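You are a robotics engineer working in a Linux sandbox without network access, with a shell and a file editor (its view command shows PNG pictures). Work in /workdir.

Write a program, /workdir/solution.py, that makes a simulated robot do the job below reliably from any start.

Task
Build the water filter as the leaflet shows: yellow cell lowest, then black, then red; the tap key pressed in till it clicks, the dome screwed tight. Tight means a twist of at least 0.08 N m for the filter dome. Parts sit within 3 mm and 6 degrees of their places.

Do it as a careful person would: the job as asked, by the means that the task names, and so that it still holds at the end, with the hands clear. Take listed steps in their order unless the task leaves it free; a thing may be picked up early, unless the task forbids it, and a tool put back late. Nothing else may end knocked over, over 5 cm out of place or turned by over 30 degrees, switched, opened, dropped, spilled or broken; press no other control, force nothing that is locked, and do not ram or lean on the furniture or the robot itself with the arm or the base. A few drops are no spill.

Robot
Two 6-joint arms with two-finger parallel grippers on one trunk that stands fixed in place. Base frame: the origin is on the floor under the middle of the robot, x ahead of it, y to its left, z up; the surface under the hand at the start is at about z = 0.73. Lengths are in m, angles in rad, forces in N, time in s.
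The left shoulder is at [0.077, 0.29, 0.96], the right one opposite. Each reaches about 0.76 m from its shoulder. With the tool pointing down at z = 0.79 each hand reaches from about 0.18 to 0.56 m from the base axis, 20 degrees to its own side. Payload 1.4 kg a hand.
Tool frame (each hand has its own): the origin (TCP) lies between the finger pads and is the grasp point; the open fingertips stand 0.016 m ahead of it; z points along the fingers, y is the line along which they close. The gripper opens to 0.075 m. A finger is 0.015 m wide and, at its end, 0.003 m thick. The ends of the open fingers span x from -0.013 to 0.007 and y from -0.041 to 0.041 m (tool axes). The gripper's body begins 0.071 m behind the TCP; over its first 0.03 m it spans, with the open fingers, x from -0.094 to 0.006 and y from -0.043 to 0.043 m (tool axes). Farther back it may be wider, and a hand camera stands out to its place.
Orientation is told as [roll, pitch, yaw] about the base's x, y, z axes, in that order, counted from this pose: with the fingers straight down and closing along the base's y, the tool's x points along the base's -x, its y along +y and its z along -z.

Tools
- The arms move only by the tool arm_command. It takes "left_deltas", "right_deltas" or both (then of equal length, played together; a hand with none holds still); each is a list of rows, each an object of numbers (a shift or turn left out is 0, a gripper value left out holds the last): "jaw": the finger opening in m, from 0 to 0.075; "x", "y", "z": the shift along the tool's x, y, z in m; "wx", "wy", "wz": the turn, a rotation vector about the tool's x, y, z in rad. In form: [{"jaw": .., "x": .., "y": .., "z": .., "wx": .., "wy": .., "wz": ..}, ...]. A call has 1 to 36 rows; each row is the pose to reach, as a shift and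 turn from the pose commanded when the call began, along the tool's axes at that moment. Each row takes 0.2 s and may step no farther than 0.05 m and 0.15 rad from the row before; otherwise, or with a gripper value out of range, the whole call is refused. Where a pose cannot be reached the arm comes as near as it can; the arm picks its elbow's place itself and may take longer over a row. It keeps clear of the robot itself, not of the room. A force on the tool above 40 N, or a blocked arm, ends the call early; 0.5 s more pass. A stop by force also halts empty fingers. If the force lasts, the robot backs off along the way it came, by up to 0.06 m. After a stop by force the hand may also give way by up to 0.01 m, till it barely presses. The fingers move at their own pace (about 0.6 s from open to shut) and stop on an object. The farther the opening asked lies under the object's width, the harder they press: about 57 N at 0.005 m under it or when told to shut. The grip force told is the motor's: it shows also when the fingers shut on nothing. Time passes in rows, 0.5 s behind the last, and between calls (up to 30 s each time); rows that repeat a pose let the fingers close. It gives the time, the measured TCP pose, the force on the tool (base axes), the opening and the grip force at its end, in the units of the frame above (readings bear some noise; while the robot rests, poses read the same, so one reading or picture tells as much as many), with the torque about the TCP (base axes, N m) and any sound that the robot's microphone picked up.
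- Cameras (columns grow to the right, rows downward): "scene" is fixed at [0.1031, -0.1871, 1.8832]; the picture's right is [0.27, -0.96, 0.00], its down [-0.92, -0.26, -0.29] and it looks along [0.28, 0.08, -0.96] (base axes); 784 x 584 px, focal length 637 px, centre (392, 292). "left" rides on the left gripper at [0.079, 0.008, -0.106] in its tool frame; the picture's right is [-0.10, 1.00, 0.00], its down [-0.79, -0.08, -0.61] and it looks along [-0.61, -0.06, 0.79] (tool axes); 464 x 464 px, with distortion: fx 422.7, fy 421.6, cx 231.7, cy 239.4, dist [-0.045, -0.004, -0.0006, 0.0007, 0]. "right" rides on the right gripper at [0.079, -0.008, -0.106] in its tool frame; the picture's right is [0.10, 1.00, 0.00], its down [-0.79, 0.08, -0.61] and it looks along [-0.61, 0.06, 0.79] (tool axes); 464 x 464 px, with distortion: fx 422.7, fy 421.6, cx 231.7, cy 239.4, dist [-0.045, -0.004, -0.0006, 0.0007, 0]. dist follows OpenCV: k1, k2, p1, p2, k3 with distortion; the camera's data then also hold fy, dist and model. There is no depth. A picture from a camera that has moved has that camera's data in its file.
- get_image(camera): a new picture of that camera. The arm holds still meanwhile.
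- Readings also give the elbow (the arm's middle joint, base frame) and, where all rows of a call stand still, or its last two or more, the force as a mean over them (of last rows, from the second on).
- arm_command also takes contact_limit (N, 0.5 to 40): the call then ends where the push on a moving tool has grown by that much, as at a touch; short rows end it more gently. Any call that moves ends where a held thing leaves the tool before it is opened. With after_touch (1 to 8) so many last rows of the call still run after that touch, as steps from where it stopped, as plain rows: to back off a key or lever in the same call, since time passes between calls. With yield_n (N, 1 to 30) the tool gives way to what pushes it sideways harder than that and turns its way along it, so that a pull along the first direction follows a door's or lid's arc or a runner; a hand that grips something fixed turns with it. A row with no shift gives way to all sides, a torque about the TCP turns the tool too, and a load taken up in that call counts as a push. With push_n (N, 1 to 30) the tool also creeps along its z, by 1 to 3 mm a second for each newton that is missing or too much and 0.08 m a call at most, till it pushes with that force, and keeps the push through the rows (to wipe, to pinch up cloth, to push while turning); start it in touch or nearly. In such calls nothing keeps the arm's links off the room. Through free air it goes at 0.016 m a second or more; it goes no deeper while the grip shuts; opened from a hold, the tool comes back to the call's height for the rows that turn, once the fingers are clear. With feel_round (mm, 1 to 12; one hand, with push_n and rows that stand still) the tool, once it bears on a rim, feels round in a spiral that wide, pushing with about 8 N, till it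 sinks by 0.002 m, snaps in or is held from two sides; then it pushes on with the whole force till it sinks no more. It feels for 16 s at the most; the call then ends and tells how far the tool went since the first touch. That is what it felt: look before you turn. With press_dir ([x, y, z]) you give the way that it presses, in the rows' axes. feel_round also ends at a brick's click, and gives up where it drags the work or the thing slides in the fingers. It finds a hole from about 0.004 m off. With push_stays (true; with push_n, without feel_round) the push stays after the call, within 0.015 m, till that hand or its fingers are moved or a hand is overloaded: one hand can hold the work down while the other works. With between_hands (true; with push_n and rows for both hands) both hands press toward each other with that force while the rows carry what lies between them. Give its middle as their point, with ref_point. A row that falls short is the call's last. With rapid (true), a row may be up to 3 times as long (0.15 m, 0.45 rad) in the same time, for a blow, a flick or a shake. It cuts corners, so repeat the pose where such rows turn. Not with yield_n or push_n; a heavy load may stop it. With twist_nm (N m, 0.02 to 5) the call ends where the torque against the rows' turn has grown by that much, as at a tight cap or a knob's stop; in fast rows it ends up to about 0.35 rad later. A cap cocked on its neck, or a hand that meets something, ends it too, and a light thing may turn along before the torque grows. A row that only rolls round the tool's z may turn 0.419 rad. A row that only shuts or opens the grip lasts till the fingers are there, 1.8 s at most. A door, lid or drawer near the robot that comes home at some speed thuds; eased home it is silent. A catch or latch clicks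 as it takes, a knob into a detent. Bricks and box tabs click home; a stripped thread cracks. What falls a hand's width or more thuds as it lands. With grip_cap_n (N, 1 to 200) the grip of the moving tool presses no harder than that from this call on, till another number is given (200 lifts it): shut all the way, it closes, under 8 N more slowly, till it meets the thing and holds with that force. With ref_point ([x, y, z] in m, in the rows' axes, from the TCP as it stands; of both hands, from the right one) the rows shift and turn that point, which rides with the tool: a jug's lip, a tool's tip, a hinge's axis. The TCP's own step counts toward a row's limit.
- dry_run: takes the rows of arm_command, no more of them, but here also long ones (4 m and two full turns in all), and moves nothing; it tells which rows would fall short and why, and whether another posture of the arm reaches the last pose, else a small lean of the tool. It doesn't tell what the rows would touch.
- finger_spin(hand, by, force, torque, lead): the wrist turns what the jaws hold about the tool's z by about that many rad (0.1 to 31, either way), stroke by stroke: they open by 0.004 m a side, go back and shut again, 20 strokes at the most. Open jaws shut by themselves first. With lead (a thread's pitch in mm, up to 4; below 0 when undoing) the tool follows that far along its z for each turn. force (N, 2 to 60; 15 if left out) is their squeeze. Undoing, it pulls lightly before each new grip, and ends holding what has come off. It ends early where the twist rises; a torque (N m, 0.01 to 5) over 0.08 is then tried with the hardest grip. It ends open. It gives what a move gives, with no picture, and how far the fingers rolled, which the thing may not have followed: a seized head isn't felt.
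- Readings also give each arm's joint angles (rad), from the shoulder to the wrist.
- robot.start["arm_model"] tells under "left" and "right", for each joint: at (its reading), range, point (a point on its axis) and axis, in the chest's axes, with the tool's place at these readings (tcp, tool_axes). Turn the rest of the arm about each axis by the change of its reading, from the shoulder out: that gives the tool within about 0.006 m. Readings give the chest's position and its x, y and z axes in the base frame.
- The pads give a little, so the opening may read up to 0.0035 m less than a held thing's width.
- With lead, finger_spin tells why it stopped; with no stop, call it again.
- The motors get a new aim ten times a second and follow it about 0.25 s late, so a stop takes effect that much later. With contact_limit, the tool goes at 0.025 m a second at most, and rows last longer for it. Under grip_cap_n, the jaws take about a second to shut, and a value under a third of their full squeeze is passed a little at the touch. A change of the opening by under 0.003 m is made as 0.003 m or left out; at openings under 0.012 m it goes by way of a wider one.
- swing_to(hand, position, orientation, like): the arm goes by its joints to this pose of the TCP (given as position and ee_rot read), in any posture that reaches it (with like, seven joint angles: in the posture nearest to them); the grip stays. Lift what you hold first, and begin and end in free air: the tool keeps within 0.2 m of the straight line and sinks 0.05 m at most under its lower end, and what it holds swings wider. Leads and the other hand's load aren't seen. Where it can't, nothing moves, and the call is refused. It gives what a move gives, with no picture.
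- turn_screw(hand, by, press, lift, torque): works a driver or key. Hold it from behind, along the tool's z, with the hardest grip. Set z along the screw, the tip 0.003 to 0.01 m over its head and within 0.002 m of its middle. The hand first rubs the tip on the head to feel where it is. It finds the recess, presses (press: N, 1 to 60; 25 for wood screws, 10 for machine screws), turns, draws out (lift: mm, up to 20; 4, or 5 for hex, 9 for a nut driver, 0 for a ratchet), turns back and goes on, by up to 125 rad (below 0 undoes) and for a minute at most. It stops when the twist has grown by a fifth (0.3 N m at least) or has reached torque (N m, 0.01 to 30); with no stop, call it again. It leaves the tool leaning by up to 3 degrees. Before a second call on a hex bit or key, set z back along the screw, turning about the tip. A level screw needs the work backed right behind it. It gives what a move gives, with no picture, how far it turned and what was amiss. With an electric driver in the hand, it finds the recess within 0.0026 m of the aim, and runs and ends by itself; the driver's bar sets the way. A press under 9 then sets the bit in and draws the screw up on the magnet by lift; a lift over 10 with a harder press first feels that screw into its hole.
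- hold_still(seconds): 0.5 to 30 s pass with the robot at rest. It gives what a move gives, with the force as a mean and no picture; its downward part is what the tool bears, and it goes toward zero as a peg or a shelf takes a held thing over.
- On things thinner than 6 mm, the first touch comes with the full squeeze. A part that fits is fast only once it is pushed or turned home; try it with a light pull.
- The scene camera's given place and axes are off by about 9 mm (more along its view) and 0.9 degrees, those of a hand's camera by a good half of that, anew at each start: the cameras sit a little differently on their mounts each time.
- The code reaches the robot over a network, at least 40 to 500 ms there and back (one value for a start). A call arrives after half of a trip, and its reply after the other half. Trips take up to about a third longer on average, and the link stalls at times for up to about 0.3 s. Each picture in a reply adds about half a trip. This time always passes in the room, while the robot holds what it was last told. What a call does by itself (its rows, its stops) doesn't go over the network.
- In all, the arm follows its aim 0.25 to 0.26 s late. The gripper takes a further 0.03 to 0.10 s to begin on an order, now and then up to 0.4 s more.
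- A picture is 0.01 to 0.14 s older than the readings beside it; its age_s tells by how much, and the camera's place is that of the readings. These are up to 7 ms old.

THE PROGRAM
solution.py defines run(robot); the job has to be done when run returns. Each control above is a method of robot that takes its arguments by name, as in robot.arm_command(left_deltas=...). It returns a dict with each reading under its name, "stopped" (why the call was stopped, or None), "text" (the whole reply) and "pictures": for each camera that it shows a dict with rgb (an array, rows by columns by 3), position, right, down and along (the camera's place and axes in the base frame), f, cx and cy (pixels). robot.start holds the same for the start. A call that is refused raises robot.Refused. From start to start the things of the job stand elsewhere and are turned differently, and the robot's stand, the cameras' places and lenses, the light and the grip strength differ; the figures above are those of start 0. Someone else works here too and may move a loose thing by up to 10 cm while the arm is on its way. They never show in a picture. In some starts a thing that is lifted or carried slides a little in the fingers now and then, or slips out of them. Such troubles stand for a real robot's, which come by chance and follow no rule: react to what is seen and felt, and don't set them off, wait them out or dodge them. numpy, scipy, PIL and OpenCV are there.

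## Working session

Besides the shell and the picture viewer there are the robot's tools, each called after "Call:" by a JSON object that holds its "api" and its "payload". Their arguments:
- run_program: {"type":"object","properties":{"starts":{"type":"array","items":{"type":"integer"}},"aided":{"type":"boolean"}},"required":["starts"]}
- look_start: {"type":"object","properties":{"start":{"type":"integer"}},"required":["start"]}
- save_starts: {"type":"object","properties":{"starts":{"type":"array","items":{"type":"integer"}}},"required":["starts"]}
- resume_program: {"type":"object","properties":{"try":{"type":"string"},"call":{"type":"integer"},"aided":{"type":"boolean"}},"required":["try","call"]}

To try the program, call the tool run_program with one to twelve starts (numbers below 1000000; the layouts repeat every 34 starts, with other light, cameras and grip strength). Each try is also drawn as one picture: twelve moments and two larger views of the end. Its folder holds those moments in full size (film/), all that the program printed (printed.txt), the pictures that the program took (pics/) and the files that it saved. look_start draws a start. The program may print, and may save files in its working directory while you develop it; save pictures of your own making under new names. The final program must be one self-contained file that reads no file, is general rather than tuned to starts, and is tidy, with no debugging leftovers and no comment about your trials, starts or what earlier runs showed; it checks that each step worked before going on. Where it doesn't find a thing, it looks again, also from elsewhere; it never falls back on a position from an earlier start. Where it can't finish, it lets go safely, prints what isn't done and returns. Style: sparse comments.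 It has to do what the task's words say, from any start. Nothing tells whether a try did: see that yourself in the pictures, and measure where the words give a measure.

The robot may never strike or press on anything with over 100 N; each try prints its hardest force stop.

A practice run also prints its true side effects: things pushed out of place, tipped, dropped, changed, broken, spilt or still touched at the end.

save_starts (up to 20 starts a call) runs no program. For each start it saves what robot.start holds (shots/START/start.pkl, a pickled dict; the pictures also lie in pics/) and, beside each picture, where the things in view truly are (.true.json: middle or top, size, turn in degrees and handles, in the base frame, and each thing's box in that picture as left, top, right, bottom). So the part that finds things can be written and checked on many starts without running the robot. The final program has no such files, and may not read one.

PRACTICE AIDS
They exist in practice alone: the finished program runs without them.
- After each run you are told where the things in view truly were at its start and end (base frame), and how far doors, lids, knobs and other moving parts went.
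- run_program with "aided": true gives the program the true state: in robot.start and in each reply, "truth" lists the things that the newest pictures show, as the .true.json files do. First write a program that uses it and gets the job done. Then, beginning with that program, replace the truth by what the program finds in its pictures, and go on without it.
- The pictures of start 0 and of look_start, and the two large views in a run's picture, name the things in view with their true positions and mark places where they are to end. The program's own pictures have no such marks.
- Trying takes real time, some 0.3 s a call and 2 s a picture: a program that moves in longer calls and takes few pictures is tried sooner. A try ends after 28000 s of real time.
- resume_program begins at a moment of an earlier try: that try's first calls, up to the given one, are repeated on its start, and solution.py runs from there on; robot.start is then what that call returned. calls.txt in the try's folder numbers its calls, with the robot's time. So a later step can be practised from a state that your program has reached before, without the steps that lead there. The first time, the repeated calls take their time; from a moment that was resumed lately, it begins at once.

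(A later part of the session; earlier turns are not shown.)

Call:
{"api": "run_program", "payload": {"starts": [40,48,57,60,65,71], "aided": true}}

```text
start 40: the program ran to its end; ended at 4884 s after 1282 calls; force stops 0; side effects: filter dome on the floor; picture: runs/018_start40/film.png
truly, at the start (base frame, m): mineral stone case middle [0.547, 0.196, 0.765], turned -162.0 degrees; filter deck middle [0.335, 0.225, 0.755], turned -90.0 degrees; cartridge sleeve middle [0.514, 0.278, 0.774], turned -95.0 degrees; sand cell middle [0.325, -0.107, 0.752], turned 154.0 degrees; charcoal cell middle [0.41, -0.085, 0.752], turned -21.0 degrees; resin cell middle [0.549, -0.215, 0.752], turned 16.0 degrees; tank ring middle [0.484, 0.432, 0.784], turned -41.0 degrees; tank lid middle [0.441, -0.352, 0.761], turned 88.0 degrees; tap key middle [0.506, -0.104, 0.752], turned -14.0 degrees; filter dome middle [0.268, -0.037, 0.771], turned -94.0 degrees; filter tank middle [0.411, 0.05, 0.804], turned -90.0 degrees; teak board middle [0.41, 0.05, 0.742], turned -90.0 degrees; red checked towel middle [0.374, -0.687, 0.751], its own corners [[0.367, -0.595, 0.731], [0.305, -0.728, 0.731], [0.38, -0.776, 0.741], [0.404, -0.615, 0.731]], 25% lying open; filter leaflet middle [0.697, -0.287, 0.863], turned -91.0 degrees
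truly, at the end (base frame, m): filter deck middle [0.429, 0.05, 0.872], turned -90.0 degrees; cartridge sleeve middle [0.428, 0.05, 0.866], turned -87.0 degrees; resin cell middle [0.429, 0.051, 0.888], turned 93.0 degrees; tank ring middle [0.429, 0.049, 0.914], turned -84.0 degrees; tank lid middle [0.429, 0.048, 0.968], turned 177.0 degrees; tap key middle [0.33, 0.05, 0.804], turned 91.0 degrees; filter tank middle [0.411, 0.05, 0.804], turned -90.0 degrees; red checked towel middle [0.374, -0.687, 0.751], its own corners [[0.367, -0.595, 0.731], [0.305, -0.728, 0.731], [0.38, -0.776, 0.741], [0.404, -0.615, 0.731]], 25% lying open; teak board middle [0.41, 0.05, 0.742], turned -90.0 degrees
the key slipped out of the fingers; trying again
the case slipped out of the fingers; trying again
the sleeve slipped out of the fingers; trying again
the yellow slipped out of the fingers; trying again
the red slipped out of the fingers; trying again
the dome slipped out of the fingers; trying again
the dome was not found; trying again
the dome was not found; trying again
the dome lies where it can't be taken; trying again
the dome was not found; trying again
the dome was not found; trying again
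the dome was not found; trying again
the dome was not found; trying again
the dome is not where it was; trying again
the dome was not found; trying again
the dome was not found; trying again
the dome was not found; trying again
cpu 2784

start 48: the program ran to its end; ended at 1305 s after 558 calls; force stops 0; side effects: none; picture: runs/018_start48/film.png
truly, at the start (base frame, m): mineral stone case middle [0.499, 0.295, 0.765], turned 114.0 degrees; filter deck middle [0.332, 0.285, 0.755], turned 11.0 degrees; cartridge sleeve middle [0.544, 0.375, 0.774], turned -78.0 degrees; sand cell middle [0.479, -0.127, 0.752], turned 158.0 degrees; charcoal cell middle [0.416, -0.054, 0.752], turned -134.0 degrees; resin cell middle [0.374, -0.313, 0.752], turned 37.0 degrees; tank ring middle [0.42, 0.473, 0.784], turned -2.0 degrees; tank lid middle [0.314, -0.19, 0.761], turned 89.0 degrees; tap key middle [0.511, -0.257, 0.752], turned 139.0 degrees; filter dome middle [0.252, 0.041, 0.771], turned 57.0 degrees; filter tank middle [0.411, 0.1, 0.804], turned -90.0 degrees; teak board middle [0.41, 0.1, 0.742], turned -90.0 degrees; red checked towel middle [0.374, -0.637, 0.751], its own corners [[0.367, -0.545, 0.731], [0.305, -0.678, 0.731], [0.381, -0.726, 0.741], [0.404, -0.565, 0.731]], 25% lying open
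truly, at the end (base frame, m): filter deck middle [0.431, 0.1, 0.872], turned -28.0 degrees; tank ring middle [0.43, 0.101, 0.914], turned -45.0 degrees; tank lid middle [0.431, 0.102, 0.968], turned 179.0 degrees; tap key middle [0.33, 0.1, 0.805], turned 90.0 degrees; red checked towel middle [0.374, -0.637, 0.751], its own corners [[0.367, -0.545, 0.731], [0.305, -0.678, 0.731], [0.381, -0.726, 0.741], [0.404, -0.565, 0.731]], 25% lying open
the key slipped out of the fingers; trying again
the case slipped out of the fingers; trying again
the sleeve slipped out of the fingers; trying again
the sleeve had to be moved first; trying again
no free way for the arm; trying again
the yellow slipped out of the fingers; trying again
the red slipped out of the fingers; trying again
the dome slipped out of the fingers; trying again
the ring slipped out of the fingers; trying again
cpu 248

start 57: the program ran to its end; ended at 1165 s after 516 calls; force stops 0; side effects: none; picture: runs/018_start57/film.png
truly, at the start (base frame, m): mineral stone case middle [0.304, -0.074, 0.765], turned 84.0 degrees; filter deck middle [0.385, 0.175, 0.755], turned -90.0 degrees; cartridge sleeve middle [0.514, 0.184, 0.774], turned 160.0 degrees; sand cell middle [0.506, -0.385, 0.752], turned 167.0 degrees; charcoal cell middle [0.466, -0.131, 0.752], turned 27.0 degrees; resin cell middle [0.588, -0.223, 0.752], turned -78.0 degrees; tank ring middle [0.531, 0.373, 0.784], turned 159.0 degrees; tank lid middle [0.349, -0.322, 0.761], turned -94.0 degrees; tap key middle [0.57, -0.141, 0.752], turned -137.0 degrees; filter dome middle [0.32, -0.173, 0.771], turned -26.0 degrees; filter tank middle [0.461, 0.0, 0.804], turned -90.0 degrees; teak board middle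 [0.46, 0.0, 0.742], turned -90.0 degrees; red checked towel middle [0.424, -0.737, 0.751], its own corners [[0.417, -0.645, 0.731], [0.355, -0.778, 0.731], [0.43, -0.826, 0.741], [0.454, -0.665, 0.731]], 25% lying open; wooden tray middle [-0.02, -0.615, 0.741], turned 0.0 degrees
truly, at the end (base frame, m): filter deck middle [0.481, 0.001, 0.872], turned -132.0 degrees; tank ring middle [0.48, 0.0, 0.914], turned 131.0 degrees; tank lid middle [0.481, 0.001, 0.968], turned -14.0 degrees; tap key middle [0.38, 0.0, 0.804], turned 90.0 degrees; filter dome middle [0.481, 0.001, 0.907], turned -103.0 degrees
the key slipped out of the fingers; trying again
the key had to be moved first; trying again
the key had to be moved first; trying again
the case slipped out of the fingers; trying again
the sleeve slipped out of the fingers; trying again
the yellow slipped out of the fingers; trying again
the red slipped out of the fingers; trying again
the dome slipped out of the fingers; trying again
cpu 227

start 60: the program ran to its end; ended at 1245 s after 588 calls; force stops 0; side effects: none; picture: runs/018_start60/film.png
truly, at the start (base frame, m): mineral stone case middle [0.525, 0.428, 0.765], turned -138.0 degrees; filter deck middle [0.385, 0.225, 0.755], turned -90.0 degrees; cartridge sleeve middle [0.609, 0.112, 0.774], turned -172.0 degrees; sand cell middle [0.314, -0.046, 0.752], turned -39.0 degrees; charcoal cell middle [0.505, -0.276, 0.752], turned 31.0 degrees; resin cell middle [0.577, -0.217, 0.752], turned -107.0 degrees; tank ring middle [0.372, 0.413, 0.784], turned 33.0 degrees; tank lid middle [0.365, -0.353, 0.761], turned -79.0 degrees; tap key middle [0.605, 0.208, 0.752], turned 159.0 degrees; filter dome middle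 [0.419, -0.122, 0.771], turned 147.0 degrees; filter tank middle [0.461, 0.05, 0.804], turned -90.0 degrees; teak board middle [0.46, 0.05, 0.742], turned -90.0 degrees; red checked towel middle [0.424, -0.687, 0.751], its own corners [[0.417, -0.595, 0.731], [0.355, -0.728, 0.731], [0.43, -0.776, 0.741], [0.454, -0.615, 0.731]], 25% lying open; wooden tray middle [-0.02, -0.565, 0.741], turned 0.0 degrees
truly, at the end (base frame, m): mineral stone case middle [0.479, 0.05, 0.787], turned 172.0 degrees; filter deck middle [0.481, 0.05, 0.872], turned -121.0 degrees; tank ring middle [0.48, 0.049, 0.914], turned -27.0 degrees; tank lid middle [0.481, 0.05, 0.968], turned -20.0 degrees; tap key middle [0.38, 0.05, 0.805], turned 90.0 degrees; filter dome middle [0.481, 0.05, 0.907], turned 102.0 degrees
the key slipped out of the fingers; trying again
the case slipped out of the fingers; trying again
the sleeve slipped out of the fingers; trying again
the sleeve lies where it can't be taken; trying again
the sleeve had to be moved first; trying again
no free way for the arm; trying again
the sleeve had to be moved first; trying again
the sleeve had to be moved first; trying again
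the yellow slipped out of the fingers; trying again
the red slipped out of the fingers; trying again
the dome slipped out of the fingers; trying again
cpu 311

start 65: the program ran to its end; ended at 1042 s after 528 calls; force stops 0; side effects: none; picture: runs/018_start65/film.png
truly, at the start (base frame, m): mineral stone case middle [0.602, 0.213, 0.765], turned 93.0 degrees; filter deck middle [0.385, 0.225, 0.755], turned -90.0 degrees; cartridge sleeve middle [0.509, 0.237, 0.774], turned 42.0 degrees; sand cell middle [0.368, -0.077, 0.752], turned -5.0 degrees; charcoal cell middle [0.366, -0.155, 0.752], turned 162.0 degrees; resin cell middle [0.316, -0.073, 0.752], turned 112.0 degrees; tank ring middle [0.364, 0.444, 0.784], turned -163.0 degrees; tank lid middle [0.376, -0.321, 0.761], turned -154.0 degrees; tap key middle [0.587, -0.343, 0.752], turned -11.0 degrees; filter dome middle [0.581, -0.213, 0.771], turned 144.0 degrees; filter tank middle [0.461, 0.05, 0.804], turned -90.0 degrees; teak board middle [0.46, 0.05, 0.742], turned -90.0 degrees
truly, at the end (base frame, m): filter deck middle [0.481, 0.051, 0.872], turned -135.0 degrees; tank ring middle [0.48, 0.05, 0.914], turned 139.0 degrees; tank lid middle [0.481, 0.051, 0.968], turned -109.0 degrees; tap key middle [0.381, 0.05, 0.804], turned -89.0 degrees; filter dome middle [0.481, 0.051, 0.907], turned 120.0 degrees; red checked towel middle [0.424, -0.687, 0.751], its own corners [[0.417, -0.595, 0.731], [0.355, -0.728, 0.731], [0.431, -0.776, 0.741], [0.454, -0.615, 0.731]], 25% lying open; wooden tray middle [-0.02, -0.565, 0.741], turned 0.0 degrees
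the key slipped out of the fingers; trying again
the case slipped out of the fingers; trying again
the sleeve slipped out of the fingers; trying again
the sleeve had to be moved first; trying again
the yellow slipped out of the fingers; trying again
the red slipped out of the fingers; trying again
the dome slipped out of the fingers; trying again
cpu 271

start 71: the program ran to its end; ended at 3938 s after 933 calls; force stops 0; side effects: none; picture: runs/018_start71/film.png
truly, at the start (base frame, m): mineral stone case middle [0.52, 0.14, 0.765], turned -90.0 degrees; filter deck middle [0.336, 0.205, 0.755], turned 82.0 degrees; cartridge sleeve middle [0.566, 0.245, 0.774], turned 74.0 degrees; sand cell middle [0.552, -0.368, 0.752], turned 95.0 degrees; charcoal cell middle [0.555, -0.185, 0.752], turned 149.0 degrees; resin cell middle [0.612, -0.308, 0.752], turned 95.0 degrees; tank ring middle [0.418, 0.414, 0.784], turned 72.0 degrees; tank lid middle [0.332, -0.393, 0.761], turned -133.0 degrees; tap key middle [0.548, -0.259, 0.752], turned 86.0 degrees; filter dome middle [0.308, -0.117, 0.771], turned -113.0 degrees; filter tank middle [0.461, 0.0, 0.804], turned -90.0 degrees; teak board middle [0.46, 0.0, 0.742], turned -90.0 degrees; red checked towel middle [0.424, -0.737, 0.751], its own corners [[0.417, -0.645, 0.731], [0.355, -0.778, 0.731], [0.43, -0.826, 0.741], [0.454, -0.665, 0.731]], 25% lying open; wooden tray middle [-0.02, -0.615, 0.741], turned 0.0 degrees
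truly, at the end (base frame, m): mineral stone case middle [0.48, 0.001, 0.787], turned -120.0 degrees; filter deck middle [0.479, 0.001, 0.872], turned 82.0 degrees; cartridge sleeve middle [0.753, 0.111, 0.753], turned 101.0 degrees; sand cell middle [0.552, -0.368, 0.752], turned 95.0 degrees; charcoal cell middle [0.555, -0.185, 0.752], turned 149.0 degrees; resin cell middle [0.612, -0.308, 0.752], turned 95.0 degrees; tank ring middle [0.418, 0.414, 0.784], turned 72.0 degrees; tank lid middle [0.332, -0.393, 0.761], turned -133.0 degrees; tap key middle [0.38, 0.0, 0.804], turned -91.0 degrees; filter dome middle [0.308, -0.117, 0.771], turned -113.0 degrees; filter tank middle [0.461, 0.0, 0.804], turned -90.0 degrees
the key slipped out of the fingers; trying again
the case slipped out of the fingers; trying again
the sleeve slipped out of the fingers; trying again
the sleeve was not found; trying again
the sleeve was not found; trying again
the sleeve was not found; trying again
the sleeve lies where it can't be taken; trying again
the sleeve was not found; trying again
the sleeve lies where it can't be taken; trying again
the sleeve was not found; trying again
the sleeve lies where it can't be taken; trying again
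the sleeve was not found; trying again
the sleeve was not found; trying again
the sleeve was not found; trying again
Stopped: too many attempts failed. Not done: sleeve, yellow, black, red, dome, ring, lid.
cpu 2234
```

```bash
cd /workdir; grep -H "FORCED" runs/018_*/dev.txt | grep -E "sleeve|dome" | sed 's/runs.018_//; s/.dev.txt.*DROP//'; for s in 48 60; do sed -n '/== sleeve/,/== yellow/p' runs/018_start$s/dev.txt | cut -c1-165 | grep -v -E "thud|slipped|had to be" | head -26; done
```

```text
start40 sleeve hand z 240 lies ([10, 93, -30], 0, -104.0)
start40 dome hand z 212 lies ([-479, -325, -776], 151, -137.0)
start48 sleeve hand z 225 lies ([99, 211, -39], 86, -149.0)
start48 dome hand z 122 lies ([-175, -65, -33], 0, 57.0)
start57 sleeve hand z 191 lies ([29, 186, -30], 0, 160.0)
start57 dome hand z 201 lies ([-93, -194, -33], 0, -49.0)
start60 sleeve hand z 232 lies ([99, -26, -39], 85, -167.0)
start60 dome hand z 188 lies ([-47, -177, -33], 0, 147.0)
start65 sleeve hand z 220 lies ([81, 201, -39], 86, -25.0)
start65 dome hand z 173 lies ([80, -216, -33], 0, 149.0)
start71 sleeve hand z 248 lies ([273, 111, -51], 86, 101.0)
[153 349s] == sleeve
[162 370s]  pick sleeve left awk 0.38 w 47.7/47.7 [-0.4 -0.7  4.4]
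[166 376s]   FORCED DROP sleeve hand z 225 lies ([99, 211, -39], 86, -149.0)
[174 399s]  inspect sleeve [0.533 0.327 0.762] True ('tilt 86', array([ 98.6, 209.8, -38.7])) ([99, 211, -39], 86, -149.0)
[179 418s]  pick sleeve left awk 0.00 w 40.0/40.0 [-0.9  1.1 -0.7]
[185 430s]  put down sleeve [0.372 0.275 0.78 ] tilt 0.60
[192 451s]  inspect sleeve [0.373 0.275 0.78 ] True ('tilt 85', array([-36.3, 185.8, -39.1])) ([-36, 186, -39], 86, -112.0)
[200 484s]  pick sleeve right awk 0.00 w 39.4/39.4 [ 1.2 -0.5 10. ]
[201 484s]   gauge 1  [-2.1 -0.1  3.2 -2.5 -1.1 -1.9]
[201 484s]   FAIL in hand_over : no free way for the arm @ ['hand_over:1812', 'travel:1244', 'route:1189', 'route:1190']
[204 496s]   gauge 1  [ 1.9  0.  -2.5  1.8  2.3  1.7]
[208 504s]  put down sleeve [ 0.471 -0.224  0.765] tilt 1.57
[214 524s]  inspect sleeve [ 0.468 -0.225  0.766] True ('tilt 83', array([  32.5, -327.1,  -39.5])) ([35, -327, -39], 86, 139.0)
[219 543s]  pick sleeve right awk 0.00 w 39.4/39.4 [1.2 0.3 5.7]
[220 543s]   gauge 0  [-0.1 -0.  -0.   0.1 -0.2 -0.1]
[224 554s]   gauge 1  [-2.4  0.1  0.8 -0.5 35.8 -4.4]
[237 581s]  handed over w 47.4 [ 1.5  0.4 -0.2 -7.1  1.7  1.8]
[244 597s]  enter lean 0 depth 52.3 short -0.1 [-2.8  1.3  7.7  5.7]
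[247 601s]  check sleeve True [-1.6 -0.3  0.5  5.8 17.5] true ([-1, -1, 62], 0, -31.0)
[247 601s] == yellow
[158 310s] == sleeve
[167 329s]  pick sleeve left awk 0.62 w 47.8/47.8 [-0.3 -1.8  5.8]
[168 329s]   gauge 1  [ -1.3  -0.6   0.8   7.  -12.4  -4.6]
[171 333s]   FORCED DROP sleeve hand z 232 lies ([99, -26, -39], 85, -167.0)
[178 346s]  check sleeve False False true ([99, -26, -39], 85, -167.0)
[185 371s]  inspect sleeve [ 0.606 -0.007  0.762] True ('tilt 86', array([ 98.6, -25. , -40.2])) ([99, -26, -39], 85, -167.0)
[185 371s]   FAIL in shove : the sleeve lies where it can't be taken @ ['shove:1687']
[195 421s]  inspect sleeve [0.579 0.022 0.764] True ('tilt 86', array([ 99. , -26.3, -39.2])) ([99, -26, -39], 85, -167.0)
[201 436s]  shoved sleeve ([99, -26, -39], 85, -167.0) ([94, -12, -40], 86, -177.0)
[205 441s]   FAIL in fit : no free way for the arm @ ['fit:1978', 'locate:1388', 'review:1728', 'review:1327']
[211 462s]  inspect sleeve [ 0.359 -0.284  0.762] False False ([94, -12, -40], 86, -177.0)
[214 478s]  inspect sleeve [0.638 0.155 0.762] False False ([94, -12, -40], 86, -177.0)
[218 500s]  inspect sleeve [0.641 0.077 0.762] True ('tilt 85', array([ 94.3, -12.9, -40.1])) ([94, -12, -40], 86, -177.0)
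[225 533s]  shoved sleeve ([94, -12, -40], 86, -177.0) ([113, 10, -39], 86, -174.0)
[233 549s]  inspect sleeve [ 0.359 -0.284  0.762] False False ([114, 10, -39], 86, -174.0)
[234 562s]   FAIL in inspect : no place to look from @ ['inspect:1370', 'look_at:1352']
[238 575s]  inspect sleeve [0.638 0.155 0.762] True ('tilt 84', array([114.2,  11.6, -38.5])) ([114, 10, -39], 86, -174.0)
[246 607s]  pick sleeve left awk 0.83 w 39.8/39.8 [-0.7  0.8 -3.3]
[249 616s]   gauge 1  [-1.4 -0.2 -2.3  3.3 -4.2 -3.5]
[253 623s]  put down sleeve [0.394 0.233 0.764] tilt 1.58
[262 658s]  inspect sleeve [0.385 0.237 0.76 ] True ('tilt 85', array([-96.9, 191.5, -40.7])) ([-97, 191, -39], 86, -44.0)
[270 686s]  pick sleeve right awk 0.00 w 39.6/39.6 [-0.4  0.2  2.4]
[271 686s]   gauge 0  [ 0.1 -0.1  0.   0.3  0.3 -0.3]
[286 710s]  handed over w 47.6 [ 0.8  0.5  0.2 -5.  -1.6  3. ]
[294 726s]  enter lean 0 depth 52.3 short -0.8 [-2.1  1.3  5.7  6.7]
[297 729s]  check sleeve True [-0.3 -0.7 -0.8 -4.6 -4.3] true ([-2, 0, 62], 0, -119.0)
```

```bash
cd /workdir && sed -n '/== sleeve/,$p' runs/018_start71/dev.txt | cut -c1-135 | grep -v -E "thud|slipped" | grep -E "True|FAIL|\[0.[67]" | head -20; sed -n '/== dome/,$p' runs/018_start40/dev.txt | cut -c1-135 | grep -E "True|FORCED|pick|shove" | head; grep -E "inspect|put down|shoved" runs/018_start57/dev.txt | head -6 | cut -c1-150
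```

```text
[222 589s]  inspect sleeve [0.637 0.165 0.742] False False ([273, 111, -51], 86, 101.0)
[225 614s]   FAIL in inspect : no place to look from @ ['inspect:1370', 'look_at:1352']
[225 614s]   FAIL in inspect : no place to look from @ ['inspect:1370', 'look_at:1352']
[236 671s]  inspect sleeve [0.637 0.325 0.742] False False ([273, 111, -51], 86, 101.0)
[268 822s]   FAIL in fit : the sleeve was not found @ ['fit:1982']
[273 831s]   FAIL in inspect : no place to look from @ ['inspect:1370', 'look_at:1352']
[273 831s]   FAIL in inspect : no place to look from @ ['inspect:1370', 'look_at:1352']
[279 874s]   FAIL in inspect : no place to look from @ ['inspect:1370', 'look_at:1352']
[299 976s]  inspect sleeve [0.637 0.165 0.742] False False ([273, 111, -51], 86, 101.0)
[333 1167s]  inspect sleeve [0.637 0.325 0.742] False False ([273, 111, -51], 86, 101.0)
[357 1274s]   FAIL in fit : the sleeve was not found @ ['fit:1982']
[362 1282s]   FAIL in inspect : no place to look from @ ['inspect:1370', 'look_at:1352']
[362 1282s]   FAIL in inspect : no place to look from @ ['inspect:1370', 'look_at:1352']
[368 1321s]   FAIL in inspect : no place to look from @ ['inspect:1370', 'look_at:1352']
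[388 1414s]  inspect sleeve [0.637 0.165 0.742] False False ([273, 111, -51], 86, 101.0)
[410 1532s]  inspect sleeve [0.637 0.325 0.742] False False ([273, 111, -51], 86, 101.0)
[422 1579s]   FAIL in fit : the sleeve was not found @ ['fit:1982']
[430 1606s]   FAIL in inspect : no place to look from @ ['inspect:1370', 'look_at:1352']
[430 1606s]   FAIL in inspect : no place to look from @ ['inspect:1370', 'look_at:1352']
[442 1663s]   FAIL in inspect : no place to look from @ ['inspect:1370', 'look_at:1352']
[298 667s]  pick dome right awk 0.50 w 57.2/57.2 [0.3 0.3 1. ]
[302 672s]   FORCED DROP dome hand z 212 lies ([-479, -325, -776], 151, -137.0)
[579 1913s]  inspect dome [ 0.576 -0.42   0.742] True ('tilt 53', array([ 210.3, -461.4,  -37.6])) ([-479, -325, -776], 151, -137.0)
[579 1913s]   FAIL in shove : the dome lies where it can't be taken @ ['shove:1687']
[951 3541s]  inspect dome [0.576 0.2   0.742] True ('tilt 59', array([146.8,  34.7, -16.2])) ([-479, -325, -776], 151, -137.0)
[953 3564s]   FAIL in pick : the dome is not where it was @ ['pick:1549']
[1242 4803s]  pick ring left awk 0.50 w 3.2/3.2 [0.5 0.3 4.7]
[1257 4832s]  check ring True [ 0.9  0.4 -0.2 -0.7  2.1] true ([0, -1, 110], 0, -85.0)
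[1265 4851s]  pick lid right awk 0.62 w 24.0/24.0 [0.3 0.9 1.1]
[1279 4875s]  check lid True [ -1.2  -0.1  -0.9 -20.6 -10.1] true ([-1, -2, 164], 0, 177.0)
[56 157s]  inspect key [ 0.542 -0.206  0.752] True ('tilt 108', array([  78.2, -209.3,  -52.5])) ([77, -210, -52], 108, -44.0)
[64 183s]  shoved key ([77, -210, -52], 108, -44.0) ([68, -229, -52], 108, -28.0)
[72 207s]  inspect key [ 0.528 -0.229  0.762] True ('tilt 108', array([  69.3, -228.5,  -52.6])) ([68, -229, -52], 108, -28.0)
[78 249s]  shoved key ([68, -229, -52], 108, -28.0) ([77, -254, -52], 108, 3.0)
[86 274s]  inspect key [ 0.543 -0.25   0.752] True ('tilt 108', array([  77. , -253.5,  -52.5])) ([77, -254, -52], 108, 3.0)
[149 401s]  inspect case [ 0.301 -0.075  0.766] True ('tilt 0', array([-166.5,  -78.3,  -38.9])) ([-166, -78, -39], 0, 76.0)
```

```bash
cd /workdir; ls; wc -l dev/p*.py
```

```text
dev
pics
runs
shots
solution.py
start0
tmp
   228 dev/p1.py
   429 dev/p2.py
   294 dev/p3.py
   253 dev/p4.py
   199 dev/p5.py
   293 dev/p6.py
   381 dev/p7.py
  2077 total
```

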